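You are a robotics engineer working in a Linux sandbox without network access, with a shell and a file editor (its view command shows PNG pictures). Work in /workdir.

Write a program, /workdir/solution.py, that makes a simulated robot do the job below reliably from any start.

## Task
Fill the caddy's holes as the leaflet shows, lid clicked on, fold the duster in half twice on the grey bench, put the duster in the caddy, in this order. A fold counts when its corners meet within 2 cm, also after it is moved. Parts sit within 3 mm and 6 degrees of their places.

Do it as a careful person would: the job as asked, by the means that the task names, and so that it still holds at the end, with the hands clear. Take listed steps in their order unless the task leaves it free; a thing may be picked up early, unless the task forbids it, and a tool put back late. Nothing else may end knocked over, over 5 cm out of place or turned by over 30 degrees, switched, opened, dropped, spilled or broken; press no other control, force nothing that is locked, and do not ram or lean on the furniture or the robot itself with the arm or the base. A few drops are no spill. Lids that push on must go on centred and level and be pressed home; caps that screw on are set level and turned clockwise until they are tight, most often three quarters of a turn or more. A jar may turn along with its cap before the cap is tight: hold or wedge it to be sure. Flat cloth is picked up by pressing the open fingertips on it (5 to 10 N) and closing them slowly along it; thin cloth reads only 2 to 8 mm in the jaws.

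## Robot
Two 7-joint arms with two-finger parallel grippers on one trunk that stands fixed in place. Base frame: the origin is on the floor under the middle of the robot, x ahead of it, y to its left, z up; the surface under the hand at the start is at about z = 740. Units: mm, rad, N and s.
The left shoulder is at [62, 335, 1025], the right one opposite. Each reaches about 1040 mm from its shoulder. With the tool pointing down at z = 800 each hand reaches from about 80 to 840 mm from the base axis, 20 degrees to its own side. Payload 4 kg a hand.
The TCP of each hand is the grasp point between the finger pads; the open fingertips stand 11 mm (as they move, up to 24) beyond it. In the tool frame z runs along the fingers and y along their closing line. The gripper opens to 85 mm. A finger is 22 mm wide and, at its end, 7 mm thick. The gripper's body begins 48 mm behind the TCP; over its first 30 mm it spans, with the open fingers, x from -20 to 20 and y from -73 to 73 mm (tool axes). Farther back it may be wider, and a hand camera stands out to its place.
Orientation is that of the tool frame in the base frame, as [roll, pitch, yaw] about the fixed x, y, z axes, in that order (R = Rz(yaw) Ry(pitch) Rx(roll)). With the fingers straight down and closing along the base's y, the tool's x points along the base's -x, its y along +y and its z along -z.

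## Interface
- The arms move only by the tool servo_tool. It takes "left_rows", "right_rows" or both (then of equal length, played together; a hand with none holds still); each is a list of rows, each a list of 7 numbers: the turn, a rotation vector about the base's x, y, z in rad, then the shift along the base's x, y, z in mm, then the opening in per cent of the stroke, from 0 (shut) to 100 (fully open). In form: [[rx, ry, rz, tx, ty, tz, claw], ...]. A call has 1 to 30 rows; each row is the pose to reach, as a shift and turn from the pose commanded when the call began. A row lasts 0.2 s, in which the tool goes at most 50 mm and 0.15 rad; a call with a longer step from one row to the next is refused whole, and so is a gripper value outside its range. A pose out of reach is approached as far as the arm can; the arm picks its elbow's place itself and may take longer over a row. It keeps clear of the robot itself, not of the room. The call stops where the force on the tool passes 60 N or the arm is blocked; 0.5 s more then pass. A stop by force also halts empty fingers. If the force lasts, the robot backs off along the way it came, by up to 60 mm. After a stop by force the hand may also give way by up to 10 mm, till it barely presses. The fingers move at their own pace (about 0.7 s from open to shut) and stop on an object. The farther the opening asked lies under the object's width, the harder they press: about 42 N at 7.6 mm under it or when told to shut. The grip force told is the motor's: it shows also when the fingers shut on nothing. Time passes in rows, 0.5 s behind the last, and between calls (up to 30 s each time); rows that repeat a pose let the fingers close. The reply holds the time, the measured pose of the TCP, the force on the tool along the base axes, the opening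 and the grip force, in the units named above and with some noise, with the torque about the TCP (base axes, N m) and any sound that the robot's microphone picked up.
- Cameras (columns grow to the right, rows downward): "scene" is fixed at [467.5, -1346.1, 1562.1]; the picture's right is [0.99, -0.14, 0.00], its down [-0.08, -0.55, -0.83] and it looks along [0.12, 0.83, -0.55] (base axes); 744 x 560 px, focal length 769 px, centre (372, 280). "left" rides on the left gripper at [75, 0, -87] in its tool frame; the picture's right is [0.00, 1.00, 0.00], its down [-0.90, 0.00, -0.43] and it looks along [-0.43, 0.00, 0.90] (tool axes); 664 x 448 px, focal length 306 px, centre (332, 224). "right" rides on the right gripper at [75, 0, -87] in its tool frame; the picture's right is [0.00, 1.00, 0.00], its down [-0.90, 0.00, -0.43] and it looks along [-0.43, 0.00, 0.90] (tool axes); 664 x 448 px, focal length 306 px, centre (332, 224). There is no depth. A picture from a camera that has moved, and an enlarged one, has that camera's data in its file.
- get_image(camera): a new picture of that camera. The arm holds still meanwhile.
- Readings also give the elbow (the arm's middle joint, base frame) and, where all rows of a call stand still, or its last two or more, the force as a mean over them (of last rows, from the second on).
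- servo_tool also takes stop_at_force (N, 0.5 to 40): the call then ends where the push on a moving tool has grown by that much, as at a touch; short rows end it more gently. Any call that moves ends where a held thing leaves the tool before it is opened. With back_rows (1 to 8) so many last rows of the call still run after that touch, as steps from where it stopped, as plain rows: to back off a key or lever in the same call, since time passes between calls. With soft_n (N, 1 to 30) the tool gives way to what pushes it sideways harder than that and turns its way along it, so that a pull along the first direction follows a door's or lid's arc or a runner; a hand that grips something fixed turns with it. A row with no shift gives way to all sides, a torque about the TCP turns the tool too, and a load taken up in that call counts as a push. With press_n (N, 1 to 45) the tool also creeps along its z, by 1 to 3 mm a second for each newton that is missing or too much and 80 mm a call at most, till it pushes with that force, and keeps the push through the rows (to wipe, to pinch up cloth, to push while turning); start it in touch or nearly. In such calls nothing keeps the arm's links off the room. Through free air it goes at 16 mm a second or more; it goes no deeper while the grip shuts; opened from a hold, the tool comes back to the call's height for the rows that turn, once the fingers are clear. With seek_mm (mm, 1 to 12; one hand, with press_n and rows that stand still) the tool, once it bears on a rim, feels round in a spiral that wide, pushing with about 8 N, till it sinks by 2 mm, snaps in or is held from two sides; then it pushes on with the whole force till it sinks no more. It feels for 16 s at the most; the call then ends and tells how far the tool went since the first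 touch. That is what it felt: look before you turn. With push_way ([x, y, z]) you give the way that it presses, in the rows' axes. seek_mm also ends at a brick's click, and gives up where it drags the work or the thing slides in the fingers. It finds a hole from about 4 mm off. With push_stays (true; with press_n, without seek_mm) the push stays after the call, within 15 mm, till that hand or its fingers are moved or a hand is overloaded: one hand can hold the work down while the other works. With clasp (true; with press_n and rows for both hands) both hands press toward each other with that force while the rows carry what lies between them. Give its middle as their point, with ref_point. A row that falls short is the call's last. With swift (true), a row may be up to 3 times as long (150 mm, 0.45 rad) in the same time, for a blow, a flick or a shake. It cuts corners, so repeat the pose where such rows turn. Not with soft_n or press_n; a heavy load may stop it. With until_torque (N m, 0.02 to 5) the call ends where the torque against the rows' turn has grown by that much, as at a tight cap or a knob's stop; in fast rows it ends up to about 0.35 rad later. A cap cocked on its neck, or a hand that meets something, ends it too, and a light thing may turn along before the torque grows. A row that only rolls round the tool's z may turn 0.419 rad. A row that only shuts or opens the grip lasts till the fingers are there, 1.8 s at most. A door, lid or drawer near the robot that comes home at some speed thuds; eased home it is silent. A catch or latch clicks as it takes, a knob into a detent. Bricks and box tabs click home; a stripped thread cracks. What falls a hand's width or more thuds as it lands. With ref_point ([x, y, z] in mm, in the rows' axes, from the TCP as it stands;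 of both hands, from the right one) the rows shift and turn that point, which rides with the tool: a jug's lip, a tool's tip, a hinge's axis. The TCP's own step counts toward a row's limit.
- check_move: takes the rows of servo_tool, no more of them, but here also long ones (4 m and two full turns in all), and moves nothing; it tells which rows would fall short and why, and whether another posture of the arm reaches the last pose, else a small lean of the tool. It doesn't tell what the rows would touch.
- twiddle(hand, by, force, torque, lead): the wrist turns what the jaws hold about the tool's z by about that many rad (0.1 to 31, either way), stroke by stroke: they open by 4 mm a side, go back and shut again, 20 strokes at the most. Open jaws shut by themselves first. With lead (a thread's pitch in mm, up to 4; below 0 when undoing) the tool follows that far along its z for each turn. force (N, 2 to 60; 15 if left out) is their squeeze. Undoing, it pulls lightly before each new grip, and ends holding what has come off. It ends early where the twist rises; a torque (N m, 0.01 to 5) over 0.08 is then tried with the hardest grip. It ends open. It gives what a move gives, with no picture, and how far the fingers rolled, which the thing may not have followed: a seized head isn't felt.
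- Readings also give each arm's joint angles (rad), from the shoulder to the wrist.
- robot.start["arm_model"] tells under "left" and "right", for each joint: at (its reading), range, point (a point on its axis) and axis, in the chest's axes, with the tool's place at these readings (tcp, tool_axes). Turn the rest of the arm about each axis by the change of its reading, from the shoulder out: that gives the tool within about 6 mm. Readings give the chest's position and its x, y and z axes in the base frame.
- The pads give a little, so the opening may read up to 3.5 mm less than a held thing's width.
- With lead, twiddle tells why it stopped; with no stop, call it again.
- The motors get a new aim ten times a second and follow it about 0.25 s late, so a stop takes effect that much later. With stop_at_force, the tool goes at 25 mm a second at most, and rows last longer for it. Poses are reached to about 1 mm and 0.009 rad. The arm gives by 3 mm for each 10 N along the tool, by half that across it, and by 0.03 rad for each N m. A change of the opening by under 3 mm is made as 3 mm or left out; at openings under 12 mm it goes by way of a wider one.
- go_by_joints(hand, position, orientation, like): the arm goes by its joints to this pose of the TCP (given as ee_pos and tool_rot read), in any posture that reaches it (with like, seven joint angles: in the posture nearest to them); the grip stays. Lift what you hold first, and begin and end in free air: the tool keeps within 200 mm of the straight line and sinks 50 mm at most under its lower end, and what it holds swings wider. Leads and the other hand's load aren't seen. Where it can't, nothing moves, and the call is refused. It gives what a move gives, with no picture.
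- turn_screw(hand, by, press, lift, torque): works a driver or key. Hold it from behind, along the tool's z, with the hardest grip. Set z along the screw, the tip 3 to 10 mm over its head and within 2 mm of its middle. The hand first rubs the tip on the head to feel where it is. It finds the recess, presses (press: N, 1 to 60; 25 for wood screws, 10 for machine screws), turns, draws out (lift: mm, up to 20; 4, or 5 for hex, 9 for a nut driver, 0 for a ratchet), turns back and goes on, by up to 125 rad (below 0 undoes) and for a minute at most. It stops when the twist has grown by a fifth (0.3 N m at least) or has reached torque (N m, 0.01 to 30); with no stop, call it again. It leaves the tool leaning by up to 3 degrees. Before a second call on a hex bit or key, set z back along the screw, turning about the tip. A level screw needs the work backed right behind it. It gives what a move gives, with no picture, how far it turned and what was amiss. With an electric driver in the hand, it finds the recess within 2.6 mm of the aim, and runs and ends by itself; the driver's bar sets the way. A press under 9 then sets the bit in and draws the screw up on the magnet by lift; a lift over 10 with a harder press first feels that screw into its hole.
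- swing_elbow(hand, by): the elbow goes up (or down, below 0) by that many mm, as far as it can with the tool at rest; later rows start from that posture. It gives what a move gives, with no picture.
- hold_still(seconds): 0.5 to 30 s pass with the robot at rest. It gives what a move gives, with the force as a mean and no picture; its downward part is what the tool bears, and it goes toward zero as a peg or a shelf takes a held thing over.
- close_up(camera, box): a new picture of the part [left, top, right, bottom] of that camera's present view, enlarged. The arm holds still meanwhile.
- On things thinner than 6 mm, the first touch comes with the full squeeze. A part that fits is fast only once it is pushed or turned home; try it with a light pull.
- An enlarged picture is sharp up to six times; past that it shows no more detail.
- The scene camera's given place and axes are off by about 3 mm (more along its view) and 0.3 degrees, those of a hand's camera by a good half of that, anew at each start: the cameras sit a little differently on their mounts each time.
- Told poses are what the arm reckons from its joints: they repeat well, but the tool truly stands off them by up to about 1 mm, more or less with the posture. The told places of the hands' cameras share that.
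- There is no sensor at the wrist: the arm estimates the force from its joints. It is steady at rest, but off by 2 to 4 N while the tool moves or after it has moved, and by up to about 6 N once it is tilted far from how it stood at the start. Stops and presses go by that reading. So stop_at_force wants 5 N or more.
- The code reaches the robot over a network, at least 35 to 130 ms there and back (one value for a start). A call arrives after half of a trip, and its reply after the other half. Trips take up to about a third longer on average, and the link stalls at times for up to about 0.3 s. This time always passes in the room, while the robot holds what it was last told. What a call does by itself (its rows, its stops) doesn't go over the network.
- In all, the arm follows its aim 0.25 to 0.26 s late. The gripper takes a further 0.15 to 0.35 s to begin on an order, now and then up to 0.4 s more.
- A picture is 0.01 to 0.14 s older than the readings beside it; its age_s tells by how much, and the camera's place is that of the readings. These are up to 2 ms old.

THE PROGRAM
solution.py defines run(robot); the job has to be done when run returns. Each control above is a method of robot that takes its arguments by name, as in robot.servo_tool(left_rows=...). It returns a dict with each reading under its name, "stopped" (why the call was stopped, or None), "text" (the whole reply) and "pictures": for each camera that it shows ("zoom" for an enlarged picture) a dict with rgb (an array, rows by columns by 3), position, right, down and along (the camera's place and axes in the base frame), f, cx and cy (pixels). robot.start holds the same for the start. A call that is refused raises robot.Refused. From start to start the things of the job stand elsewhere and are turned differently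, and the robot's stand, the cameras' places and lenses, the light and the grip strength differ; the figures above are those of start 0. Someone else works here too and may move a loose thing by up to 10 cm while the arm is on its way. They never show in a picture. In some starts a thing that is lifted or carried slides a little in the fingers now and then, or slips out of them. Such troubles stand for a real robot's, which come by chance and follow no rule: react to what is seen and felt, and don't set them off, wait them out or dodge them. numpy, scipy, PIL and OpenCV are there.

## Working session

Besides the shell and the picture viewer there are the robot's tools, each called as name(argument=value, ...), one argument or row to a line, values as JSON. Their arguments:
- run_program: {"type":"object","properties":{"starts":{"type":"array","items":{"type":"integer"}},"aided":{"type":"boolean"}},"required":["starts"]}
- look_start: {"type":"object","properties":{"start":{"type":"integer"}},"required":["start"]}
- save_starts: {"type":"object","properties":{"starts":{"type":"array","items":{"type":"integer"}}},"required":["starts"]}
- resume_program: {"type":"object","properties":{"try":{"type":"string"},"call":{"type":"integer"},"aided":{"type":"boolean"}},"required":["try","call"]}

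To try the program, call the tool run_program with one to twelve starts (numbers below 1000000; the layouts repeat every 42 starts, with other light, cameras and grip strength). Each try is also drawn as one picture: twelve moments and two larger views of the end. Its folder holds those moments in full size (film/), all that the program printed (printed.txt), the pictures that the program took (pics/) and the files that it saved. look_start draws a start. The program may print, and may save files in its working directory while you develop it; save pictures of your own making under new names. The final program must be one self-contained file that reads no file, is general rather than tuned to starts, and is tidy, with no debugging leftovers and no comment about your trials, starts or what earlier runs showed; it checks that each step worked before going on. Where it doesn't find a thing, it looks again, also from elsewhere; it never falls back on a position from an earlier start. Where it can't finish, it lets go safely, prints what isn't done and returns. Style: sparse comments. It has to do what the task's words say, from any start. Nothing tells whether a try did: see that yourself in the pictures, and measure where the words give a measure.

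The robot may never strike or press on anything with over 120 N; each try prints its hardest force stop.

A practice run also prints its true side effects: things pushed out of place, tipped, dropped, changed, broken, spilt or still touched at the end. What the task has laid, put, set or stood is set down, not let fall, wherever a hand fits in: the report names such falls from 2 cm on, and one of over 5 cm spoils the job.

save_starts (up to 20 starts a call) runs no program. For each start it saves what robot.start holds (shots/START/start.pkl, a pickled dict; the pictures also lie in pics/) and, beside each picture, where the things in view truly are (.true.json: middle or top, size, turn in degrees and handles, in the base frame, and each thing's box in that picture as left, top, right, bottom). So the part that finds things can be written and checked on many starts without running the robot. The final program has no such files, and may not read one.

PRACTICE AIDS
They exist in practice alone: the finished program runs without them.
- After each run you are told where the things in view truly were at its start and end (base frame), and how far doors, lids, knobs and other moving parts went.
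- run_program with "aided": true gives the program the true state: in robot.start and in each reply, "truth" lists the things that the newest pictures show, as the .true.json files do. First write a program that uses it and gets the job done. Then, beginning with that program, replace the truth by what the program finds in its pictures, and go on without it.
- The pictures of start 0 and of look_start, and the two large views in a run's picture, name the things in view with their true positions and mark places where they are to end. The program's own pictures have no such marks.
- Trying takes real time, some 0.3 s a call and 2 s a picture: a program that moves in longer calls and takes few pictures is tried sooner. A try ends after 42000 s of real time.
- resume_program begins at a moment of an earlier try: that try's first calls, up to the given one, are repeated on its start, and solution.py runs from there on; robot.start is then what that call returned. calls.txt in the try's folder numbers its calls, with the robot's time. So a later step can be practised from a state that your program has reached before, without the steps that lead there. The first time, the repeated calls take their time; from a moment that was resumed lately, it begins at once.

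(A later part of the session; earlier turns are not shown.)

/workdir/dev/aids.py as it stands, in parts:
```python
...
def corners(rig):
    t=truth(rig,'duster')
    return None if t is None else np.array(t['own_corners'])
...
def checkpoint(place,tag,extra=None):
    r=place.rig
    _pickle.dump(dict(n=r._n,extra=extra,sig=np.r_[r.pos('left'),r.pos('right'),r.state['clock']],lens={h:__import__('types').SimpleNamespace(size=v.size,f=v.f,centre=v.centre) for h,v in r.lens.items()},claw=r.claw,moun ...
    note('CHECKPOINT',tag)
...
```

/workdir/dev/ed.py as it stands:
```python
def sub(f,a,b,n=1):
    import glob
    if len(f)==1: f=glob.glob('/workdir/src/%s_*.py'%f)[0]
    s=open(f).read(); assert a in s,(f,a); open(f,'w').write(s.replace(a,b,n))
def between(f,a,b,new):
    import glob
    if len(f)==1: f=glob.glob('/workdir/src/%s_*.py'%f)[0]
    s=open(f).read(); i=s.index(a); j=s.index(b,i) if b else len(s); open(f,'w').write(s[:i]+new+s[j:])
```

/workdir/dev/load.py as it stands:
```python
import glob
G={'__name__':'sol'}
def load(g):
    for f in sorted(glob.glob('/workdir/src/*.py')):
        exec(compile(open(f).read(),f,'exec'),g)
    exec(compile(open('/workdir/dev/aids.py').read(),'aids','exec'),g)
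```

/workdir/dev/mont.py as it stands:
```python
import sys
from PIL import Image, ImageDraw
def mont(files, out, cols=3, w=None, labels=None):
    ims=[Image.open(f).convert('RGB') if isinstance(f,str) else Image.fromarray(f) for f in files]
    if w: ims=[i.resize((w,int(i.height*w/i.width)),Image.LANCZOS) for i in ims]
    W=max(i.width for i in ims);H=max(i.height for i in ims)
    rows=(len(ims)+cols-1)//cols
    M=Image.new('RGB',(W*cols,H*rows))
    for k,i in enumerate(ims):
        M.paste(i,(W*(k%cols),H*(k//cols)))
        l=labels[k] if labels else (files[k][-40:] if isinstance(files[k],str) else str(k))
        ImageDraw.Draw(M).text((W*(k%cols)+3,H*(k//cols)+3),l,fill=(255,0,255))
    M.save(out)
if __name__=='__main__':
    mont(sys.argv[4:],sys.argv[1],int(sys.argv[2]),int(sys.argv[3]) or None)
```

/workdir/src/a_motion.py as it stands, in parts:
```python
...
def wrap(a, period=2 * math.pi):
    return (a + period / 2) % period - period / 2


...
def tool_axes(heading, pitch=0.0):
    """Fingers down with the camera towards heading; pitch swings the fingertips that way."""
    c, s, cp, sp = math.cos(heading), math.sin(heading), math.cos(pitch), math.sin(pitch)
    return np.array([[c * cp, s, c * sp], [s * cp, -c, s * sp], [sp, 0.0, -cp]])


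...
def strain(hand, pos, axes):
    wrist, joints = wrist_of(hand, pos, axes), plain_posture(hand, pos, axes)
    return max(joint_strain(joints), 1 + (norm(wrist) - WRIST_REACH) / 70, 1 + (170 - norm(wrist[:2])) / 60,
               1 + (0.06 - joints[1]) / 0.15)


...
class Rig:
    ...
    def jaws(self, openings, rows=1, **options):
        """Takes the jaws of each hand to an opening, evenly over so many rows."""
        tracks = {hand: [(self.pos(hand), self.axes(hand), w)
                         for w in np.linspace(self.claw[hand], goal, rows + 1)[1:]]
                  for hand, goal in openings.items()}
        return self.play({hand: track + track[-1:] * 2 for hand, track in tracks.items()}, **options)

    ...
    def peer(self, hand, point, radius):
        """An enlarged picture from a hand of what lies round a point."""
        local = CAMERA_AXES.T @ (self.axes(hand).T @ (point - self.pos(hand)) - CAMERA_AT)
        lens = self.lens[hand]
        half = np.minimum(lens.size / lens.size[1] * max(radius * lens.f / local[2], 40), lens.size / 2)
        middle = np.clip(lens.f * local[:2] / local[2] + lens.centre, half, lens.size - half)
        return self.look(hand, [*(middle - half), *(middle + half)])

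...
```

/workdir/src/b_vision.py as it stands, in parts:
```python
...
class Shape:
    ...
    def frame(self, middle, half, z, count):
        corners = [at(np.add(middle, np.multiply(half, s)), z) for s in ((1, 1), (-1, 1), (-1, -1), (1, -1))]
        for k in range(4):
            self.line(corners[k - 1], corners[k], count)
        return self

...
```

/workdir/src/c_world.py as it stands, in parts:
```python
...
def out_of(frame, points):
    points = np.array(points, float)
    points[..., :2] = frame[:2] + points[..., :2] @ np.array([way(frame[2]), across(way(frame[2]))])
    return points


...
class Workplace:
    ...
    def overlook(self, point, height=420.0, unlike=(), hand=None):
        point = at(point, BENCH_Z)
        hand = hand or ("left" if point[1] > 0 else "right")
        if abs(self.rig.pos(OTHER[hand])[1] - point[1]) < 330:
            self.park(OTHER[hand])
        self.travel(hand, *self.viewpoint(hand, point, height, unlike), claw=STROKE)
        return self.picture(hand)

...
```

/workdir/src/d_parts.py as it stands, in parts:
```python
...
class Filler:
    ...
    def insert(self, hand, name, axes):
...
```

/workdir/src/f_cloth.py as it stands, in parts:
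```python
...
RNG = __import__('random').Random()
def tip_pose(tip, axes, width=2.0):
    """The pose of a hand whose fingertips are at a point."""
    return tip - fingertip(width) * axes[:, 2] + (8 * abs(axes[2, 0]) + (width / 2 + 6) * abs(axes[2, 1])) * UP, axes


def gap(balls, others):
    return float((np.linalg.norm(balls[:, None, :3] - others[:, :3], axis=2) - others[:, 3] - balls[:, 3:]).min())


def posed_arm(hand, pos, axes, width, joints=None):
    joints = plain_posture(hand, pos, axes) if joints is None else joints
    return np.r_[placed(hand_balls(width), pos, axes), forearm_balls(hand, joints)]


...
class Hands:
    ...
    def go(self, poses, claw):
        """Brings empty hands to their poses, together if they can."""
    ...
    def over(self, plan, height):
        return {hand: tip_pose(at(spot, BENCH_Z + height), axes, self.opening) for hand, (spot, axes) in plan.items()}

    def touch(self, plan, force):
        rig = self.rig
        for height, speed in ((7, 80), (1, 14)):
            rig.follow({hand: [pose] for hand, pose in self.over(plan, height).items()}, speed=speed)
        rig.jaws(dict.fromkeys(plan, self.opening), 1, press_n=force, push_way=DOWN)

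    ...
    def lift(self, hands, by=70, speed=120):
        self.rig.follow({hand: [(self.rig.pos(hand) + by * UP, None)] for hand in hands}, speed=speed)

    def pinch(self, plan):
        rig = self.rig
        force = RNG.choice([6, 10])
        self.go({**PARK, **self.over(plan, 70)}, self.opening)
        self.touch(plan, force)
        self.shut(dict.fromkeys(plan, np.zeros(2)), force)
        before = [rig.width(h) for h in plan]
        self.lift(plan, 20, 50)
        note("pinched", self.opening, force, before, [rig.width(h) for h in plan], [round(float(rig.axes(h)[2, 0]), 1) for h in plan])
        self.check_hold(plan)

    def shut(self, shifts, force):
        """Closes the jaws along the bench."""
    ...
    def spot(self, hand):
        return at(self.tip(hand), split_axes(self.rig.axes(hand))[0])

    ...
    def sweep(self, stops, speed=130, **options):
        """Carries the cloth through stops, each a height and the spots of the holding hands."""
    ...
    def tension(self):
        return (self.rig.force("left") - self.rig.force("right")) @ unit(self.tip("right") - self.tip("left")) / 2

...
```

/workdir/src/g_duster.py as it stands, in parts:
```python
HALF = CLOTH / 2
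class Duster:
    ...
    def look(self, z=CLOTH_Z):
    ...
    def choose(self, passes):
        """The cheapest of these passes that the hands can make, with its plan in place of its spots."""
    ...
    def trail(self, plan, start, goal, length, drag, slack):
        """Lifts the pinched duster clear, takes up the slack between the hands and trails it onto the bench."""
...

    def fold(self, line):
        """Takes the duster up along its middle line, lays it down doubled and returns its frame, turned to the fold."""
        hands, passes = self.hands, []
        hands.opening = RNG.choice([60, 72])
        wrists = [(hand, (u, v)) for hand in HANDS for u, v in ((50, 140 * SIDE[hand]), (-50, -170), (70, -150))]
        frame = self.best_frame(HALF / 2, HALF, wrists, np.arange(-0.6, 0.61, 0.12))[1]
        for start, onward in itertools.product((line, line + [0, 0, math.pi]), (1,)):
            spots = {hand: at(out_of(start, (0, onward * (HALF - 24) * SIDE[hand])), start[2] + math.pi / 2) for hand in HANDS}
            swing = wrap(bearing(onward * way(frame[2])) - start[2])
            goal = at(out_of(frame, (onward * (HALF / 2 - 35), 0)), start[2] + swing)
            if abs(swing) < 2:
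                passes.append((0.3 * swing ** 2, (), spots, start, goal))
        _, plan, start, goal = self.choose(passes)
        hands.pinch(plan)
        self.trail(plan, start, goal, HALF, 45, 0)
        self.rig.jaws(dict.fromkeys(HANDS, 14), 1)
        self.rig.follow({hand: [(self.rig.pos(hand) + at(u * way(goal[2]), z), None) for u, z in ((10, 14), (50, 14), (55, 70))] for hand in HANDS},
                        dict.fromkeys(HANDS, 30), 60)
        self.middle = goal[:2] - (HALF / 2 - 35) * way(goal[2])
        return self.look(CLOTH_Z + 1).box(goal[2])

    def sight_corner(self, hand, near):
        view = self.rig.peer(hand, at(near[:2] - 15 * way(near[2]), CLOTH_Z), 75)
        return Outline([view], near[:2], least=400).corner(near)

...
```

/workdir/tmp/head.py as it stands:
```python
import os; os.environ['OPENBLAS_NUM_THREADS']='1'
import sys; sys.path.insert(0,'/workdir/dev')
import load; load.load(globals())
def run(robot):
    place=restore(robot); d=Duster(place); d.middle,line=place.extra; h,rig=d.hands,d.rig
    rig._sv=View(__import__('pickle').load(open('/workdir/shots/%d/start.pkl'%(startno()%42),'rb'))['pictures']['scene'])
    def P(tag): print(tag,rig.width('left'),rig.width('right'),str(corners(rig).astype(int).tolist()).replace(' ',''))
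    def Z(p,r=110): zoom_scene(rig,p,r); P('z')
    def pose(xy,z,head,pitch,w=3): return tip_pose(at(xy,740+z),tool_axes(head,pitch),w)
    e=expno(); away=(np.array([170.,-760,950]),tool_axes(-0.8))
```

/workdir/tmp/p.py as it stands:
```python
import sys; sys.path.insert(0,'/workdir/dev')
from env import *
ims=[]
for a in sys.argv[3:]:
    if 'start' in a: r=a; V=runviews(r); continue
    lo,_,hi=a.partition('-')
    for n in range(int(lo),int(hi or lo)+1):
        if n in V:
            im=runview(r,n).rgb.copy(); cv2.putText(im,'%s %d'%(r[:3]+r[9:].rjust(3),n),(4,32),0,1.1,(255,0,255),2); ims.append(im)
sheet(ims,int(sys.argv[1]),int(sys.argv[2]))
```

```bash
cd /workdir && tail -5 runs/034_start21/trace.txt | cut -c1-600; sed -n 120,260p src/c_world.py
```

```text
202 t370.3 (24s) servo_tool {'left_rows': 12, 'press_n': 9, 'push_way': [0, 0, -1]} l [663.4 213.3 764.6] hd45 lean[3. 2.] w2.1 F[-2.2  6.4  9.1] J[ 0.3  1.   0.1  1.2 -0.1  0.9 -0.9]  C[[364, 80, 742], [676, 89, 741], [681, 90, 741], [366, 80, 741]] 
203 t371.3 (28s) servo_tool {'left_rows': 2} l [661.8 210.6 772.8] hd45 lean[3. 2.] w2.1 F[ 1.  -0.3 -0.2] J[ 0.3  1.   0.1  1.2 -0.1  0.9 -0.9]  C[[364, 80, 742], [676, 87, 742], [681, 89, 742], [366, 80, 741]] 
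204 t373.2 (35s) servo_tool {'left_rows': 6} l [663.3 224.7 780.5] hd45 lean[  0. -34.] w2.1 F[-2.4 -1.2  0.2] J[-0.3  1.1 -0.3  1.2 -0.4  1.  -0.4]  C[[365, 80, 742], [676, 103, 742], [682, 87, 741], [368, 80, 741]] 
205 t377.4 (53s) servo_tool {'right_rows': 3} r [ 385.4 -509.6 1030.4] hd0 lean[-0.  0.] w84.8 F[ 0.3 -2.5 -1. ] J[-0.3  0.2  0.2  1.7 -0.   1.2  0.6]  C[[365, 80, 742], [676, 103, 742], [682, 87, 741], [368, 80, 741]] 
206 t380.0 (63s) go_by_joints {'hand': 'right', 'position': [460.0, -310.0, 1060.0], 'like': [0.04995839572194276, 0.22279634477545807, -0.0, 1.5597352989361148, -0.0, 1.3590610098782203, -0.049958395721942765], 'orientation': [3.141592653589793, 0.0, 0.0]} r [ 460.5 -309.4 1059.8] hd0 lean[ 0. -0.] w84.8 F[ 0.4 -2.5  0.5] J[ 0.1  0.2  0.   1.6 -0.   1.4 -0. ]  C[[365, 80, 742], [676, 103, 742], [682, 87, 741], [368, 80, 741]] 

    def clearance(self, balls, skip=(), others=None):
        """The least distance from these balls to anything but the bench, the duster and the skipped things."""
        points, radii = balls[:, :3], balls[:, 3]
        u, v = into(self.bench, points)
        distances = [self.leaflet_distance(points), BENCH_HALF[0] + 50 - u, BENCH_HALF[1] + 180 - v]
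        if "caddy" not in skip and self.caddy is not None:
            distances.append(self.caddy_distance(points))
        for name, (origin, axes) in self.parts.items():
            if name not in skip:
                radius, height = SIZES[name]
                x, y, z = ((points - origin) @ axes).T
                distances.append(box_distance(np.hypot(x, y) - radius, np.abs(z - height / 2) - height / 2))
        if others is not None:
            distances.append((np.linalg.norm(points[:, None] - others[:, :3], axis=2) - others[:, 3]).min(1) - 25)
        return float((np.min(distances, 0) - radii).min())

    def heap_distance(self, balls):
        if not len(self.heap):
            return 999.0
        level = np.linalg.norm(balls[:, None, :2] - self.heap, axis=2).min(1)
        return float((box_distance(level - 4, balls[:, 2] - BENCH_Z - 60) - balls[:, 3]).min())

    def route(self, hand, pos, axes, balls, loaded):
        """The fault and the waypoints of the best way to a pose; a load stays low, over the bench and beside the duster."""
        rig = self.rig
        start, others = rig.pos(hand), self.arm_balls(OTHER[hand])

        def room(pose):
            now = placed(balls, *pose)
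            return min(self.clearance(now, others=others), self.heap_distance(now) + 10)

        def ease(joints):
            return min(self.clearance(forearm_balls(hand, joints), others=others) - 10, 60 * (1.25 - joint_strain(joints)))

        def footing(pose):
            below = at(pose[0] + 20 * pose[1][:, 2], BENCH_Z)
            return min(self.bench_margin(below), self.heap_distance(np.array([[*below, 0]])))

        ends = (start, rig.axes(hand)), (pos, axes)
        wanted = min(12.0 if loaded else 18.0, min(map(room, ends)) - 1)
        sure, easy = min(40.0, min(map(footing, ends)) - 1), min(0.0, ease(rig.joints(hand)) - 3)
        halfway, half_turned = next(rig.legs(hand, [(pos, axes)]))[0](0.5)
        outward = unit((halfway - SHOULDER[hand])[:2])
        upright = tool_axes(split_axes(half_turned)[0])
        best = math.inf, None
        for height, (radius, turned) in itertools.product(
                (0, 860, 915, 970, 1050), ((0, None), (520, half_turned), (400, half_turned), (630, half_turned), (520, upright))):
            goals = [(at(start, height), None)] * bool(height > start[2] + 5)
            if radius:
                goals.append((at(SHOULDER[hand][:2] + radius * outward, max(height, halfway[2])), turned))
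            goals += [(at(pos, height), axes)] * bool(height > pos[2] + 5) + [(pos, axes)]
            poses = rig.poses_along(hand, goals)
            fault = max(0, wanted - min(map(room, poses)))
            if loaded:
                fault += max(0, sure - min(map(footing, poses))) / 20
            if fault < best[0] - 0.1:
                fault += max(0, easy - min(map(ease, rehearse(hand, rig.joints(hand), poses))))
            if fault < best[0] - 0.1:
                best = fault, goals
            if fault < 0.1:
                break
        return best

    def travel(self, hand, pos, axes, claw=None, load=None):
        """Brings a hand through free air to a pose; load is balls in its tool frame."""
        rig = self.rig
        loaded = load is not None
        balls = np.concatenate([hand_balls(max(rig.width(hand), claw or 0))] + [load] * loaded)
        if rig.is_at(hand, pos, axes, 1.0) and claw in (None, rig.claw[hand]):
            return
        for attempt in range(3):
            if attempt == 2 and not loaded:
                self.unwind(hand)
            self.straighten(hand, 40 if attempt == 0 else 2)
            fault, goals = self.route(hand, pos, axes, balls, loaded)
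            if fault > 4:
                note("ROUTE fault", hand, attempt, float(fault), pos, rig.joints(hand))
            if fault > (4, 8, 16)[attempt]:
                continue
            held = rig.width(hand)
            rig.follow({hand: goals}, {hand: claw}, 140 if loaded else 185)
            if loaded and rig.width(hand) < held - 2.5:
                raise Failed("the load left the fingers")
            if rig.is_at(hand, pos, axes):
                return
        raise Failed(f"the {hand} hand did not reach its place")

    def straighten(self, hand, sag):
        """Brings an arm's elbow back up if it has sunk by more than sag."""
        rig = self.rig
        top = chain(hand, plain_posture(hand, rig.pos(hand), rig.axes(hand)))[0][3, 2]
        sunk = top - chain(hand, rig.joints(hand))[0][3, 2]
        if sunk > sag:
            with contextlib.suppress(rig.robot.Refused):
                rig.call("swing_elbow", hand=hand, by=float(sunk))

    def unwind(self, hand):
        """Lifts an empty hand well clear and brings its arm back into the plain posture."""
        rig = self.rig
        rig.shift(hand, max(0.0, 1030 - rig.pos(hand)[2]) * UP)
        with contextlib.suppress(rig.robot.Refused):
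            rig.unwind(hand, np.array([460.0, 310.0 * SIDE[hand], 1060.0]), tool_axes(0.0))

    def park(self, hand):
        if norm(self.rig.pos(hand) - PARK[hand][0]) > 10:
            self.travel(hand, *PARK[hand], claw=STROKE)

    def viewpoint(self, hand, point, height, unlike=()):
        """A pose from which a hand's camera looks down on a point, away from the given camera places."""
        outward = bearing(point - SHOULDER[hand])
        now = split_axes(self.rig.axes(hand))[0]
        others, balls = self.arm_balls(OTHER[hand]), hand_balls(STROKE)
        best = None
        for swing, pitch, scale in itertools.product(np.arange(-2.4, 2.5, 0.4), (-0.25, 0, 0.2, 0.45, 0.7), (1, 0.75)):
            axes = tool_axes(outward + swing, pitch)
            sight = axes @ CAMERA_AXES @ [0, -0.27, 1]
            camera = point + sight * scale * height / sight[2]
            pos = camera - axes @ CAMERA_AT
            effort = strain(hand, pos, axes)
            cost = effort + 20 * max(effort - 0.9, 0) + 4 * norm(sight[:2]) ** 2 + 3 * (1 - scale)
            cost += 0.2 * abs(wrap(outward + swing - now)) + sum(max(0, 3 - norm(camera - u) / 50) for u in unlike)
            if best is None or cost < best[0]:
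                cost += max(0, 25 - self.clearance(placed(balls, pos, axes), others=others))
            if best is None or cost < best[0]:
                best = cost, pos, axes
        return best[1:]

    def overlook(self, point, height=420.0, unlike=(), hand=None):
        point = at(point, BENCH_Z)
        hand = hand or ("left" if point[1] > 0 else "right")
        if abs(self.rig.pos(OTHER[hand])[1] - point[1]) < 330:
            self.park(OTHER[hand])
        self.travel(hand, *self.viewpoint(hand, point, height, unlike), claw=STROKE)
        return self.picture(hand)

    def picture(self, camera):
        view = self.rig.look(camera)
        view.balance(self.rig.cast.get(camera), self.bench_box())
        corners = lattice(*[(-0.9, 0.9)] * 3)
        balls = np.concatenate([self.arm_balls(hand) for hand in HANDS if hand != camera])
```

```bash
cd /workdir && sed -n 1,119p src/c_world.py | grep -n -A14 "def hand_balls\|def forearm_balls"; cat > tmp/t.py <<'EOF'
import sys; sys.path.insert(0,'/workdir/dev')
from env import *
for x in (500,680):
  for p in (0.06,0,-0.1,-0.2):
    B=[]
    for k,s in SIDE.items():
        c=np.array([x,159+s*78.]); a=s*math.pi/4
        pos,axes=tip_pose(at(c-13*way(a),740),tool_axes(a,p),54); B.append(posed_arm(k,pos,axes,54))
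    print(x,p,gap(*B),strain('right',pos,axes))
EOF
python3 tmp/t.py
```

```text
8:def hand_balls(width):
9-    """Balls (x, y, z, radius) that fill a hand, in its tool frame; the first sixteen are the pads."""
10-    half, tip = width / 2, fingertip(width)
11-    finger = [(x, half + 3, tip - z, 5) for x in (-6, 6) for z in (5, 14, 23, 32)]
12-    links = [(0, half + 7, tip - 26, 9), (0, 46, -78, 21), (0, 15, -68, 20), (55, 28, -148, 24)]
13-    links += [ball for x in (-6, 6) for ball in ((x, half + 18, tip - 50, 14), (x, half / 2 + 36, -56, 15))]
14-    body = [(80, 0, -97, 23), (-42, 0, -95, 24), (0, 0, -310, 56)] + [(0, 0, -z, 43) for z in range(118, 300, 32)]
15-    mirrored = [[(x, y * side, z, r) for x, y, z, r in balls for side in (1, -1)] for balls in (finger, links)]
16-    return np.array(mirrored[0] + mirrored[1] + body, float)
17-
18-
19-def placed(balls, pos, axes):
20-    return np.c_[pos + balls[:, :3] @ axes.T, balls[:, 3]]
21-
22-
23:def forearm_balls(hand, joints):
24-    points = chain(hand, joints)[0]
25-    return np.c_[np.linspace(points[5], points[3], 6), np.linspace(55, 70, 6)]
26-
27-
28-def box_distance(*overhangs):
29-    overhangs = np.stack(np.broadcast_arrays(*overhangs))
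30-    return np.linalg.norm(np.maximum(overhangs, 0), axis=0) + np.minimum(overhangs.max(0), 0)
31-
32-
33-def into(frame, points):
34-    """The two level coordinates of points in a frame given as x, y and yaw."""
35-    off = np.asarray(points)[..., :2] - frame[:2]
36-    return off @ way(frame[2]), off @ across(way(frame[2]))
37-
500 0.06 -2.395187504809499 0.0
500 0 25.615223689149786 0.0
500 -0.1 39.94180235623324 0.0
500 -0.2 50.73395164642315 0.0
680 0.06 -2.395187504809499 1.9622641509433962
680 0 25.615223689149786 1.9622641509433962
680 -0.1 39.94180235623324 1.9622641509433962
680 -0.2 50.73395164642315 1.9622641509433962
```

```bash
cd /workdir && python3 - <<'EOF'
import sys; sys.path.insert(0,'dev')
from ed import *
s=open('src/g_duster.py').read()
a=s.index('    def fold(self, line):'); b=s.index('        _, plan, start, goal = self.choose(passes)\n        hands.pinch(plan)\n        self.trail(plan, start, goal, HALF')
s=s[:a]+'''    def fold(self, line, frame):
        """Takes the duster up along its middle line, lays it down doubled and returns its frame, turned to the fold."""
        hands, passes = self.hands, []
        hands.opening = 66
        for start, onward in itertools.product((line, line + [0, 0, math.pi]), (1, -1)):
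            spots = {hand: at(out_of(start, (0, onward * (HALF - 24) * SIDE[hand])), start[2] + math.pi / 2) for hand in HANDS}
            swing = wrap(frame[2] - start[2])
            goal = at(out_of(frame, (HALF / 2 - 35, 0)), start[2] + swing)
            if abs(swing) < 2:
                passes.append((0.3 * swing ** 2, (), spots, start, goal))
'''+s[b:]
open('src/g_duster.py','w').write(s)
s=open('src/f_cloth.py').read()
s=s.replace("force = RNG.choice([6, 10])","force = 10")
open('src/f_cloth.py','w').write(s)
EOF
grep -a "PASS\|LOOK" runs/020_start21/notes.txt | sed -n '7,14p' | cut -c1-220
cat tmp/head.py - > solution.py <<'EOF'
    hands=h
    strip,size=d.fold(line,np.array([515.,25,math.pi/2])); checkpoint(place,'once',(d.middle,strip)); P('once'); print(strip,size)
    start=at(out_of(strip,(0,-HALF)),strip[2]-math.pi/2)
    cs={k:at(out_of(start,(0,s*HALF/2)),start[2]+s*math.pi/4) for k,s in SIDE.items()}
    hands.opening=54; depth=13
    hands.go(hands.over({k:(c[:2]+25*way(c[2]),tool_axes(c[2])) for k,c in cs.items()},60),hands.opening)
    seen={k:d.sight_corner(k,c) for k,c in cs.items()}; print(seen)
    hands.touch({k:(s[:2]-depth*way(s[2]),tool_axes(s[2])) for k,s in seen.items()},9)
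    hands.shut({k:-4*way(s[2]) for k,s in seen.items()},9)
    P('pl')
    spots={k:hands.spot(k) for k in HANDS}
    def stop(ahead,height): return height,{k:s+[ahead,0,0] for k,s in spots.items()}
    hands.sweep([stop(-10,50)]); Z([660,25,780],90)
    hands.sweep([stop(-110,170),stop(-80,CLOTH+10),stop(20,CLOTH+10)]); print('T',hands.tension())
    Z([680,25,900],190)
    hands.sweep([stop(*p) for p in ((-40,CLOTH-40),(-190,190))],100); Z([560,25,830],170)
    hands.sweep([stop(*p) for p in ((-215,125),(-155,120),(-105,85))],100); Z([540,25,780],130)
    k=corners(rig); low=k[np.argsort(k[:,2])[:2]].mean(0); sh=low[:2]-seen['right'][:2]
    for s in spots.values(): s[:2]+=sh
    hands.sweep([stop(-20,40),stop(0,8)],60); Z([540,25,760],110)
    rig.jaws(dict.fromkeys(HANDS,40),4); hands.lift(HANDS); Z([540,25,760],110)
    d.middle=low[:2]+[-78,78]; d.look(); checkpoint(place,'twice',(d.middle,line))
EOF
```

```text
[178 t321] LOOK area 0.96 [[671, -148, 741], [635, 147, 741], [379, 173, 741], [366, -138, 741]] sides [305, 297, 257, 311] open 0.94 top 758.00 w 85.30 85.30
[178 t321] PASS lr 2.08 [] | [527.4  10.1   3.1] [520.  215.    1.6]
[194 t354] LOOK area 0.49 [[364, 80, 742], [675, 79, 741], [680, 84, 741], [366, 80, 741]] sides [2, 311, 7, 314] open 0.51 top 757.00 w 84.80 84.80
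[195 t354] PASS lr 1.64 [] | [518.9 156.    6.3] [503.   -4.    6.3]
[212 t394] LOOK area 0.30 [[371, -74, 742], [372, -87, 743], [422, 125, 743], [331, 95, 751]] sides [173, 13, 217, 96] open 0.32 top 796.00 w 85.30 85.30
[213 t394] PASS r 0.08 [] | [430.   29.2   6.6] [ 583.  -463.2    6.9]
[226 t430] LOOK end [[536, -529, 752], [518, -324, 786], [465, -414, 747], [485, -430, 753]] sides [111, 208, 111, 26] open 0.23 top 811.00 w 60.30 85.30
```

resume_program(
  try="020_start21",
  call=178,
  aided=true,
)

```text
start 21: the program ran to its end; ended at 390 s after 41 calls; force stops 0; side effects: none; picture: runs/035_start21/film.png
truly, at the start (base frame, mm): wooden caddy middle [560.0, -427.0, 757.0], turned -147.0 degrees; blue polish can middle [440.0, 119.0, 761.0], turned -165.0 degrees; white lime stick middle [455.0, -145.0, 768.0], turned 70.0 degrees; red rouge bar middle [416.0, -15.0, 771.0], turned 55.0 degrees; dabbing brush middle [384.0, -122.0, 781.0], turned -94.0 degrees; can lid middle [436.0, 245.0, 745.0], turned -158.0 degrees; duster middle [651.0, 141.0, 760.0], its own corners [[682.0, 242.0, 741.0], [663.0, 145.0, 741.0], [612.0, 3.0, 741.0], [648.0, 116.0, 756.0]], 19% lying open; grey bench top [675.0, -180.0, 740.0], turned -90.0 degrees; caddy top [583.0, -462.0, 746.0], turned -147.0 degrees
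truly, at the end (base frame, mm): wooden caddy middle [560.0, -427.0, 757.0], turned -147.0 degrees; blue polish can middle [561.0, -292.0, 767.0], turned 139.0 degrees; white lime stick middle [505.0, -328.0, 774.0], turned 73.0 degrees; red rouge bar middle [463.0, -357.0, 777.0], turned 33.0 degrees; dabbing brush middle [423.0, -382.0, 788.0], turned -91.0 degrees; can lid middle [561.0, -292.0, 786.0], turned -169.0 degrees; duster middle [510.0, 45.0, 748.0], its own corners [[587.0, 7.0, 741.0], [584.0, 9.0, 760.0], [580.0, -6.0, 745.0], [593.0, 5.0, 742.0]], 25% lying open; grey bench top [675.0, -180.0, 740.0], turned -90.0 degrees; caddy top [583.0, -463.0, 746.0], turned -147.0 degrees
once 84.8 85.3 [[366,-67,742],[674,-46,742],[682,-48,742],[368,-55,741]]
[519.5  10.    1.6] [155.7 321.1]
{'left': array([666.2,  89.8,   0.9]), 'right': array([685. , -46.5,  -0.6])}
pl 1.6 1.6 [[371,-67,742],[672,-41,748],[675,-42,754],[373,-57,741]]
z 1.6 1.6 [[375,-68,742],[661,-40,796],[665,-43,801],[376,-58,741]]
T 3.797409095148248
z 1.6 1.6 [[656,-13,779],[689,-42,1073],[691,-47,1079],[654,-32,789]]
z 1.6 1.6 [[576,-11,741],[483,-43,942],[486,-47,948],[579,-23,741]]
z 1.6 1.6 [[587,3,741],[567,-44,837],[570,-47,842],[592,-4,741]]
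z 1.6 1.6 [[587,7,741],[576,3,760],[580,0,765],[593,5,742]]
z 40.3 40.3 [[587,7,741],[584,9,760],[580,-6,745],[593,5,742]]
```

```bash
cd /workdir && python3 tmp/p.py 4 420 035_start21 192-230 | tail -1
```

```text
(no output)
```

View /workdir/tmp/a.png

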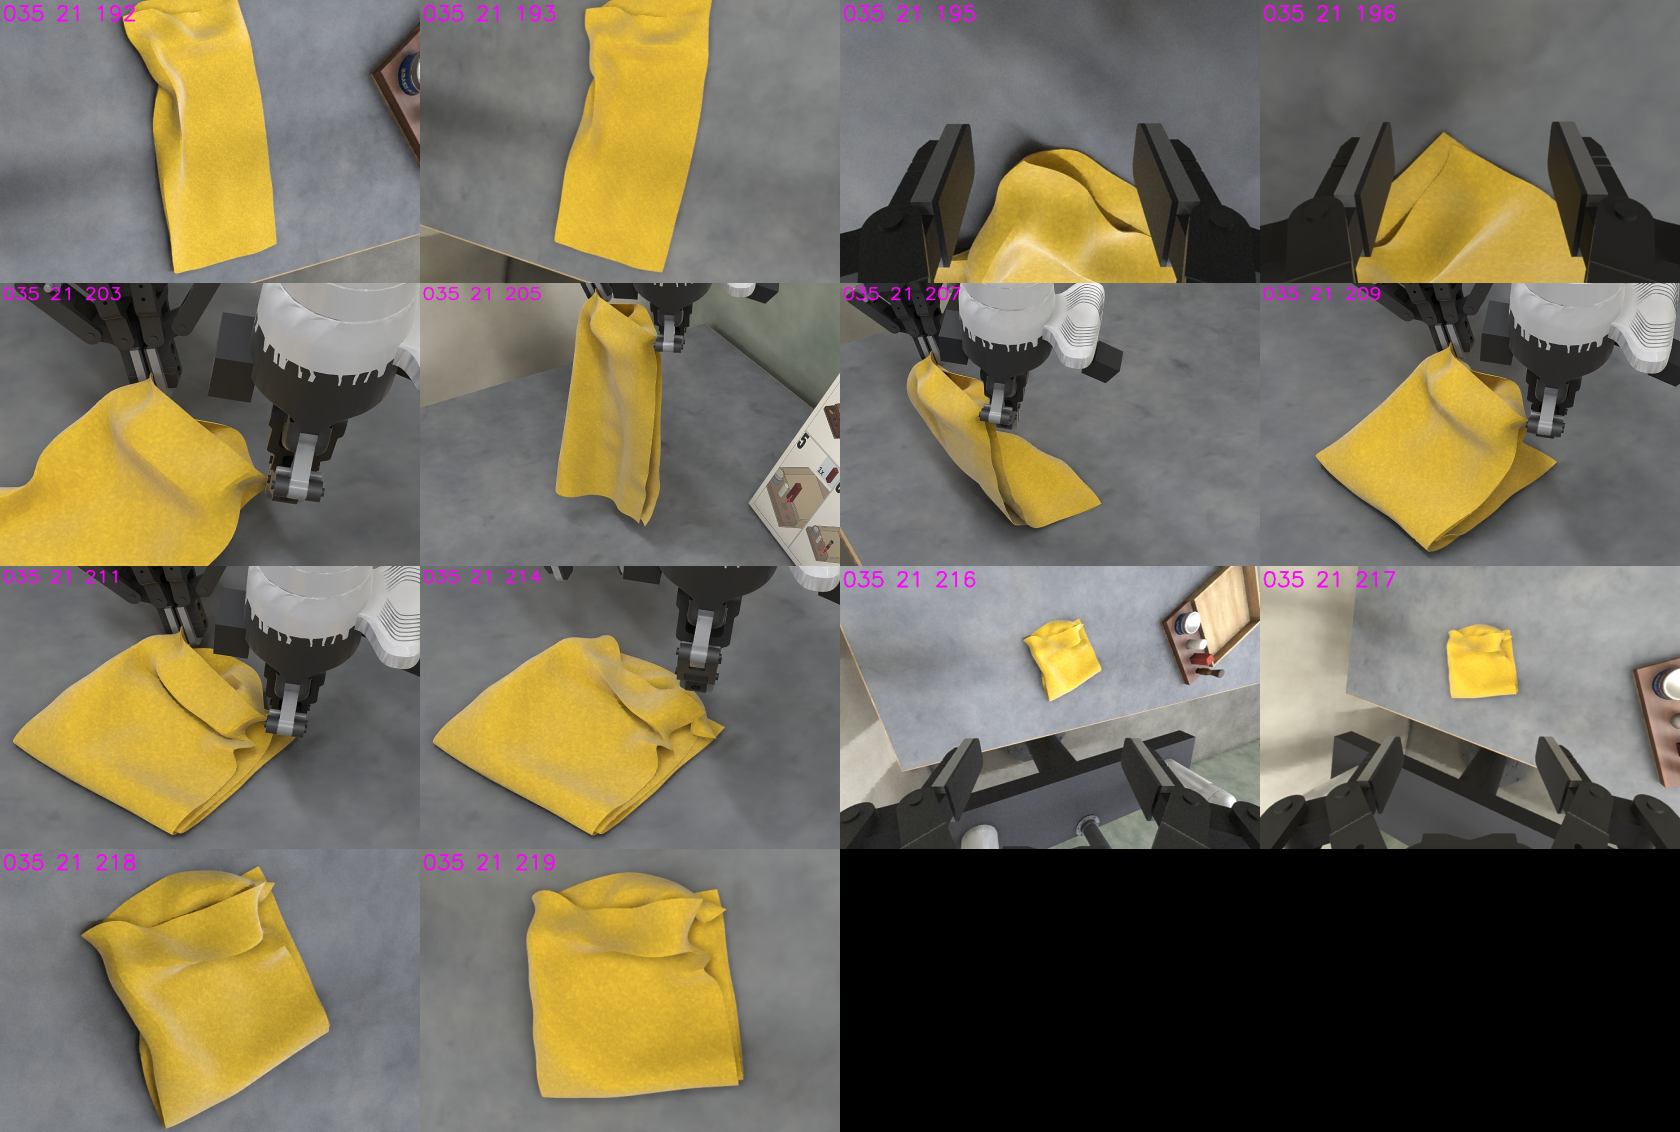

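```bash
cd /workdir
cat tmp/head.py - > solution.py <<'EOF'
    hands=h; k='right'
    c=np.array([593.,-2,-math.pi/4]); hands.opening=84; depth=26
    hands.go({'left':PARK['left'],**hands.over({k:(c[:2]+15*way(c[2]),tool_axes(c[2]))},60)},hands.opening)
    s=d.sight_corner(k,c); print(s)
    hands.touch({k:(s[:2]-depth*way(s[2]),tool_axes(s[2]))},9)
    hands.shut({k:-4*way(s[2])},9); P('pl')
    sp=hands.spot(k)
    hands.sweep([(60,{k:sp-at(15*way(sp[2]),0)})]); Z([560,25,780],100)
    tray=out_of(place.caddy,TRAY_MIDDLE[:2]); a=math.radians(-12)
    def stop(u,z): return z,{k:at(tray+u*way(a),a)}
    hands.sweep([(200,{k:sp-at(90*way(sp[2]),0)}),(300,{k:sp-at(90*way(sp[2]),0)}),stop(-90,300)]); Z(at(tray,900),170)
    hands.sweep([stop(-90,200),stop(-40,165),stop(60,45),stop(80,14)],90); Z(at(tray,760),130)
    rig.jaws({k:40},4); hands.lift([k]); Z(at(tray,760),130)
    place.overlook(tray,300); rig.peer(k,at(tray,750),130); P('end')
EOF
```

```text
(no output)
```

resume_program(
  try="035_start21",
  call=219,
  aided=true,
)

```text
start 21: the program ran to its end; ended at 426 s after 19 calls; force stops 0; side effects: none; picture: runs/036_start21/film.png
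truly, at the start (base frame, mm): wooden caddy middle [560.0, -427.0, 757.0], turned -147.0 degrees; blue polish can middle [440.0, 119.0, 761.0], turned -165.0 degrees; white lime stick middle [455.0, -145.0, 768.0], turned 70.0 degrees; red rouge bar middle [416.0, -15.0, 771.0], turned 55.0 degrees; dabbing brush middle [384.0, -122.0, 781.0], turned -94.0 degrees; can lid middle [436.0, 245.0, 745.0], turned -158.0 degrees; duster middle [651.0, 141.0, 760.0], its own corners [[682.0, 242.0, 741.0], [663.0, 145.0, 741.0], [612.0, 3.0, 741.0], [648.0, 116.0, 756.0]], 19% lying open; grey bench top [675.0, -180.0, 740.0], turned -90.0 degrees; caddy top [583.0, -462.0, 746.0], turned -147.0 degrees
truly, at the end (base frame, mm): wooden caddy middle [560.0, -427.0, 757.0], turned -147.0 degrees; blue polish can middle [561.0, -292.0, 767.0], turned 139.0 degrees; white lime stick middle [505.0, -328.0, 774.0], turned 73.0 degrees; red rouge bar middle [463.0, -357.0, 777.0], turned 33.0 degrees; dabbing brush middle [423.0, -382.0, 788.0], turned -91.0 degrees; can lid middle [561.0, -292.0, 786.0], turned -169.0 degrees; duster middle [573.0, -471.0, 755.0], its own corners [[662.0, -454.0, 747.0], [667.0, -457.0, 749.0], [666.0, -458.0, 748.0], [664.0, -455.0, 747.0]], 25% lying open; grey bench top [675.0, -180.0, 740.0], turned -90.0 degrees; caddy top [583.0, -463.0, 746.0], turned -147.0 degrees; leaflet middle [883.0, -241.0, 873.0], turned -98.0 degrees
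[592.  -16.9  -0.8]
pl 85.3 1.6 [[568,11,742],[568,10,765],[568,10,762],[570,9,746]]
z 85.3 1.6 [[554,21,795],[555,20,818],[555,20,816],[556,19,800]]
z 85.3 1.6 [[487,-442,1042],[487,-442,1065],[488,-443,1062],[489,-443,1046]]
z 85.3 1.6 [[654,-477,756],[654,-477,779],[655,-478,776],[656,-478,761]]
z 85.3 40.3 [[662,-454,747],[667,-457,749],[666,-458,748],[664,-455,747]]
end 85.3 85.3 [[662,-454,747],[667,-457,749],[666,-458,748],[664,-455,747]]
```

```bash
cd /workdir && python3 tmp/p.py 4 420 036_start21 220-240 | tail -1
```

```text
(no output)
```

View /workdir/tmp/a.png

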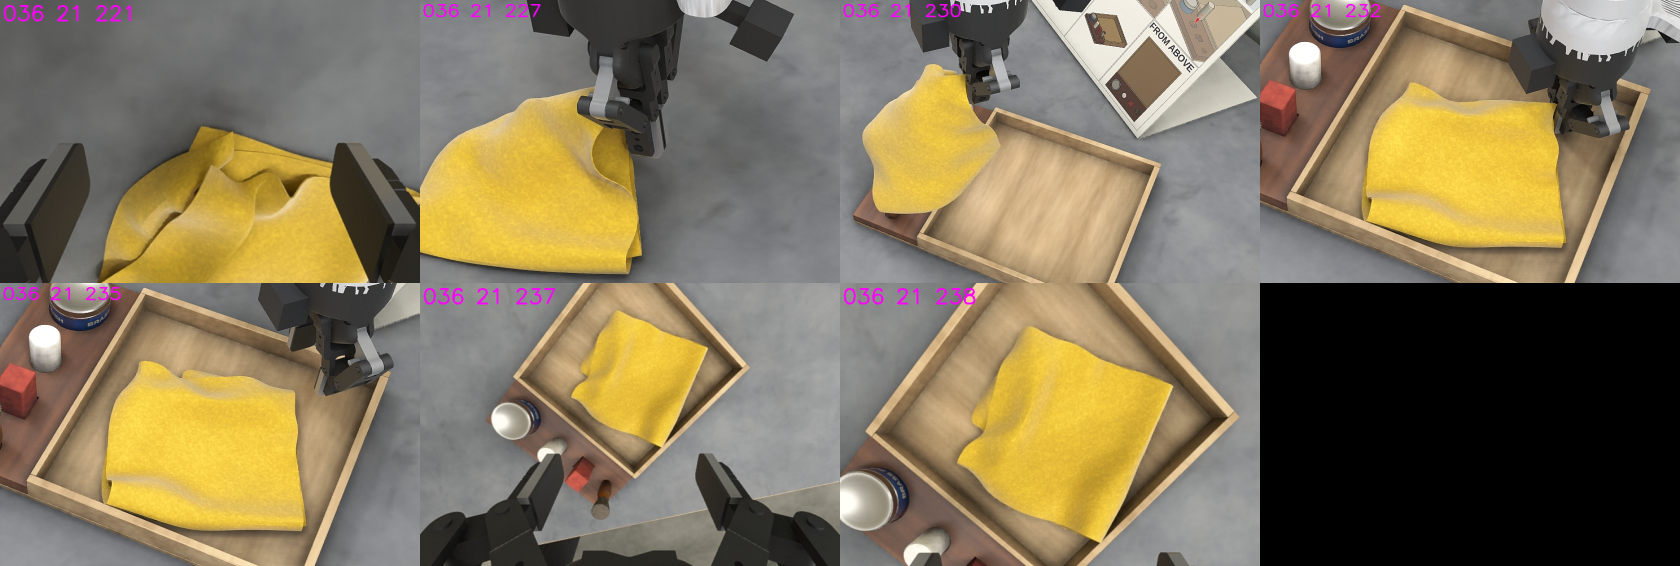

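```bash
cd /workdir
cp src/g_duster.py tmp/g_midline.py; cp src/f_cloth.py tmp/f_old.py; cat dev/mock.py tmp/m1.py; sed -n 38,119p src/c_world.py; cat > tmp/t.py <<'EOF'
import sys; sys.path.insert(0,'/workdir/dev')
from env import *
for x in (400,480,560,640,700):
  row=[]
  for y in (-160,-80,0,80,160,240):
    ok=[]
    for deg in range(-120,121,10):
        f=np.array([x,y,math.radians(deg)]); B=[];S=0
        for k,s in SIDE.items():
            a=f[2]+s*math.pi/4
            pos,axes=tip_pose(at(out_of(f,(0,s*78))-14*way(a),740),tool_axes(a,0),56); B.append(posed_arm(k,pos,axes,56)); S=max(S,strain(k,pos,axes),strain(k,pos+60*UP,axes))
        if S<1 and gap(*B)>10: ok.append(deg)
    row.append('%4d..%-4d'%(ok[0],ok[-1]) if ok else '    --    ')
  print(x,*row)
EOF
python3 tmp/t.py
```

```text
import os; os.environ['OPENBLAS_NUM_THREADS']='1'
import sys; sys.path.insert(0,'/workdir/dev')
import env
from env import *
LOG=[]
def _note(*a): LOG.append(' '.join('%.2f'%x if isinstance(x,float) else str(x) for x in a))
env.note=_note; env.cnote=env.zoom_scene=env.tipinfo=lambda *a:None
Rig.call=env._call0
class Mock:
    class Refused(Exception): pass
    def __init__(s):
        s.j={h:plain_posture(h,*PARK[h]) for h in HANDS}; s.w={h:85. for h in HANDS}; s.t=0; s.start=s.state(); s.worst=0; s.gap=999
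    def state(s):
        d={'stopped':None,'clock':s.t,'text':''}
        for h in HANDS:
            _,_,p,R=chain(h,s.j[h]); d.update({h+'_ee_pos':p,h+'_tool_rot':Rotation.from_matrix(R).as_euler('xyz'),h+'_width':s.w[h],h+'_ft_force':[0,0,0],h+'_joint angles':s.j[h]})
        u=unit(d['right_ee_pos']-d['left_ee_pos']); d['left_ft_force']=3*u; d['right_ft_force']=-3*u
        return d
    def servo_tool(s,**a):
        for h in HANDS:
            if h+'_rows' in a:
                _,_,p,R=chain(h,s.j[h]); rows=np.array(a[h+'_rows']); n=len(rows)
                assert np.linalg.norm(np.diff(np.r_[np.zeros((1,3)),rows[:,3:6]],axis=0),axis=1).max()<=50
                js=rehearse(h,s.j[h],[(p+r[3:6],turn(r[:3])@R) for r in rows]); s.j[h]=js[-1]; s.w[h]=max(2,rows[-1,6]*.85); s.worst=max(s.worst,*map(joint_strain,js))
        s.t+=.5+.2*n
        return s.state()
    def swing_elbow(s,hand,by): s.j[hand]=plain_posture(hand,*chain(hand,s.j[hand])[2:]); return s.state()
    def go_by_joints(s,hand,like,**k): s.j[hand]=np.array(like); return s.state()
def outline_of(poly):
    o=Outline.__new__(Outline); P=np.array(list(poly)+[poly[0]],float)[:,:2]
    if cv2.contourArea(P.astype(np.float32),True)<0: P=P[::-1]
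    run=np.r_[0,np.cumsum(np.linalg.norm(np.diff(P,axis=0),axis=1))]
    o.points=np.stack([np.interp(np.arange(0,run[-1],2),run,a) for a in P.T],1)
    m=cv2.moments(o.points.astype(np.float32)); o.area=m['m00']; o.middle=np.array([m['m10'],m['m01']])/o.area; o.whole=True
    def tip(i):
        (_,b,_),(_,a,_)=o.arm(i,-4,-44),o.arm(i,4,44); ang=(bearing(b)-bearing(a))%(2*math.pi)
        return Tip(o.points[i],bearing(-a-b),ang,1+2*abs(ang-math.pi/2),i)
    o.tip=tip
    return o
def rect(f,a,b): return out_of(f,[(a,b),(-a,b),(-a,-b),(a,-b)])
def setup(s):
    p=layout(s); p.rig=Rig(Mock()); p.heap=np.array(p.box)[:,:2]; d=Duster(p); p.heap=np.zeros((0,2)); LOG.clear(); return p,d
import sys; sys.path.insert(0,'/workdir/dev')
from mock import *
import time
def one(s):
    t0=time.time(); p,d=setup(s); stage='fold1'; out=''
    tr=d.trail
    def trail(plan,start,goal,*a): d.goal=goal; return tr(plan,start,goal,*a)
    d.trail=trail
    try:
        d.look=lambda z=0:outline_of(rect(at(d.middle,d.goal[2]),78,156)); d.middle=d.square[:2]
        line,_=d.fold(d.square,HALF); stage='fold2'; out+=str(line)
        d.look=lambda z=0:outline_of(rect(at(d.middle,d.goal[2]),78,78))
        line,_=d.fold(line+[0,0,math.pi/2],HALF/2); stage='stow'; out+=str(line)
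        d.stow(line); stage='ok'
    except Failed as e: stage+=' '+str(e)+' '+' | '.join(l for l in LOG if 'FAULT' in l)
    return '%d %s %s %s w%.1f %.0fs'%(s,d.square,out,stage,p.rig.robot.worst,time.time()-t0)
if __name__=='__main__':
    import multiprocessing as mp
    for r in mp.Pool(2).imap(one,[int(a) for a in sys.argv[1:]] or range(42)): print(r[:230])

def out_of(frame, points):
    points = np.array(points, float)
    points[..., :2] = frame[:2] + points[..., :2] @ np.array([way(frame[2]), across(way(frame[2]))])
    return points


def part_hull(name, origin, axes, margin=2.0):
    radius, height = SIZES[name]
    return origin + np.array([at((radius + margin) * way(a), z) for a in np.arange(0, 6.28, 0.4)
                              for z in (-margin, height + margin)]) @ axes.T


def part_balls(name, origin, axes):
    radius, height = SIZES[name]
    if name in ("can", "lid"):
        balls = [(*(radius - 5) * way(a), z, 5) for a in np.arange(0, 6.28, 0.785) for z in (5, height - 5)]
    else:
        balls = [(0, 0, z, radius) for z in np.linspace(radius, height - radius, 4)]
    return placed(np.array(balls, float), origin, axes)


def is_lying(axes):
    return abs(axes[2, 2]) < 0.5


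def resting(name, ground, lying):
    """Makes rows of x, y and yaw into poses of a part that stands, or lies with its top towards yaw."""
    width, height, _ = GRIPS[name]
    if lying:
        return standing(lambda rows: ground(rows) + width / 2, turn([0, math.pi / 2, 0]), height * UP)
    return standing(ground)


def pose_of(poses, row):
    origins, axes = poses(np.array([row], float))
    return origins[0], axes[0]


def row_of(name, origin, axes):
    return at(origin + GRIPS[name][1] * axes[:, 2], bearing(axes[:, 2 if is_lying(axes) else 0]))


class Workplace:
    """What stands where, and how the hands get about among it."""

    def __init__(self, rig):
        self.rig = rig
        self.bench = self.caddy = self.leaflet = None
        self.parts = {}
        self.heap = np.zeros((0, 2))

    def bench_margin(self, points):
        u, v = into(self.bench, points)
        return np.minimum(BENCH_HALF[0] - np.abs(u), BENCH_HALF[1] - np.abs(v))

    def ground(self, points):
        """The height that a thing at these places rests on."""
        u, v = into(self.caddy, points)
        return np.where((np.abs(u) < 113) & (np.abs(v) < 155), np.where(v < -71, BLOCK_TOP, CADDY_FLOOR), BENCH_Z)

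    def caddy_distance(self, points):
        u, v = into(self.caddy, points)
        tray = np.maximum(np.abs(u), np.abs(v - TRAY_MIDDLE[1]))
        return np.minimum(box_distance(np.abs(u) - 113, np.abs(v + 113) - 42, points[..., 2] - BLOCK_TOP),
                          box_distance(np.abs(tray - 109) - 4, points[..., 2] - TRAY_TOP))

    def leaflet_distance(self, points):
        u, v = into(self.leaflet, points)
        height = points[..., 2] - BENCH_Z
        return box_distance(np.abs(u) - 214, np.max([0.5 * height - 0.866 * (v + 104), height - 270, v - 100], 0))

    def room_on_bench(self, points):
        """How far these places on the bench are from its edges, the caddy and the leaflet."""
        u, v = into(self.caddy, points)
        p, q = into(self.leaflet, points)
        return np.min([self.bench_margin(points), box_distance(np.abs(u) - 113, np.abs(v) - 155),
                       box_distance(np.abs(p) - 214, np.maximum(-104 - q, q - 400))], 0)

    def arm_balls(self, hand):
        rig = self.rig
        return np.r_[placed(hand_balls(rig.width(hand)), rig.pos(hand), rig.axes(hand)), forearm_balls(hand, rig.joints(hand))]
400  -70..40    -60..50    -50..50    -50..60    -40..70    -40..30  
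480  -70..50    -60..50    -60..60    -50..60    -50..70    -40..50  
560  -50..40    -60..50    -50..50    -50..60    -40..50    -40..0   
640   10..30    -30..40    -50..50    -40..30    -30..-10      --    
700     --       20..40    -10..10    -40..-20      --         --    
```

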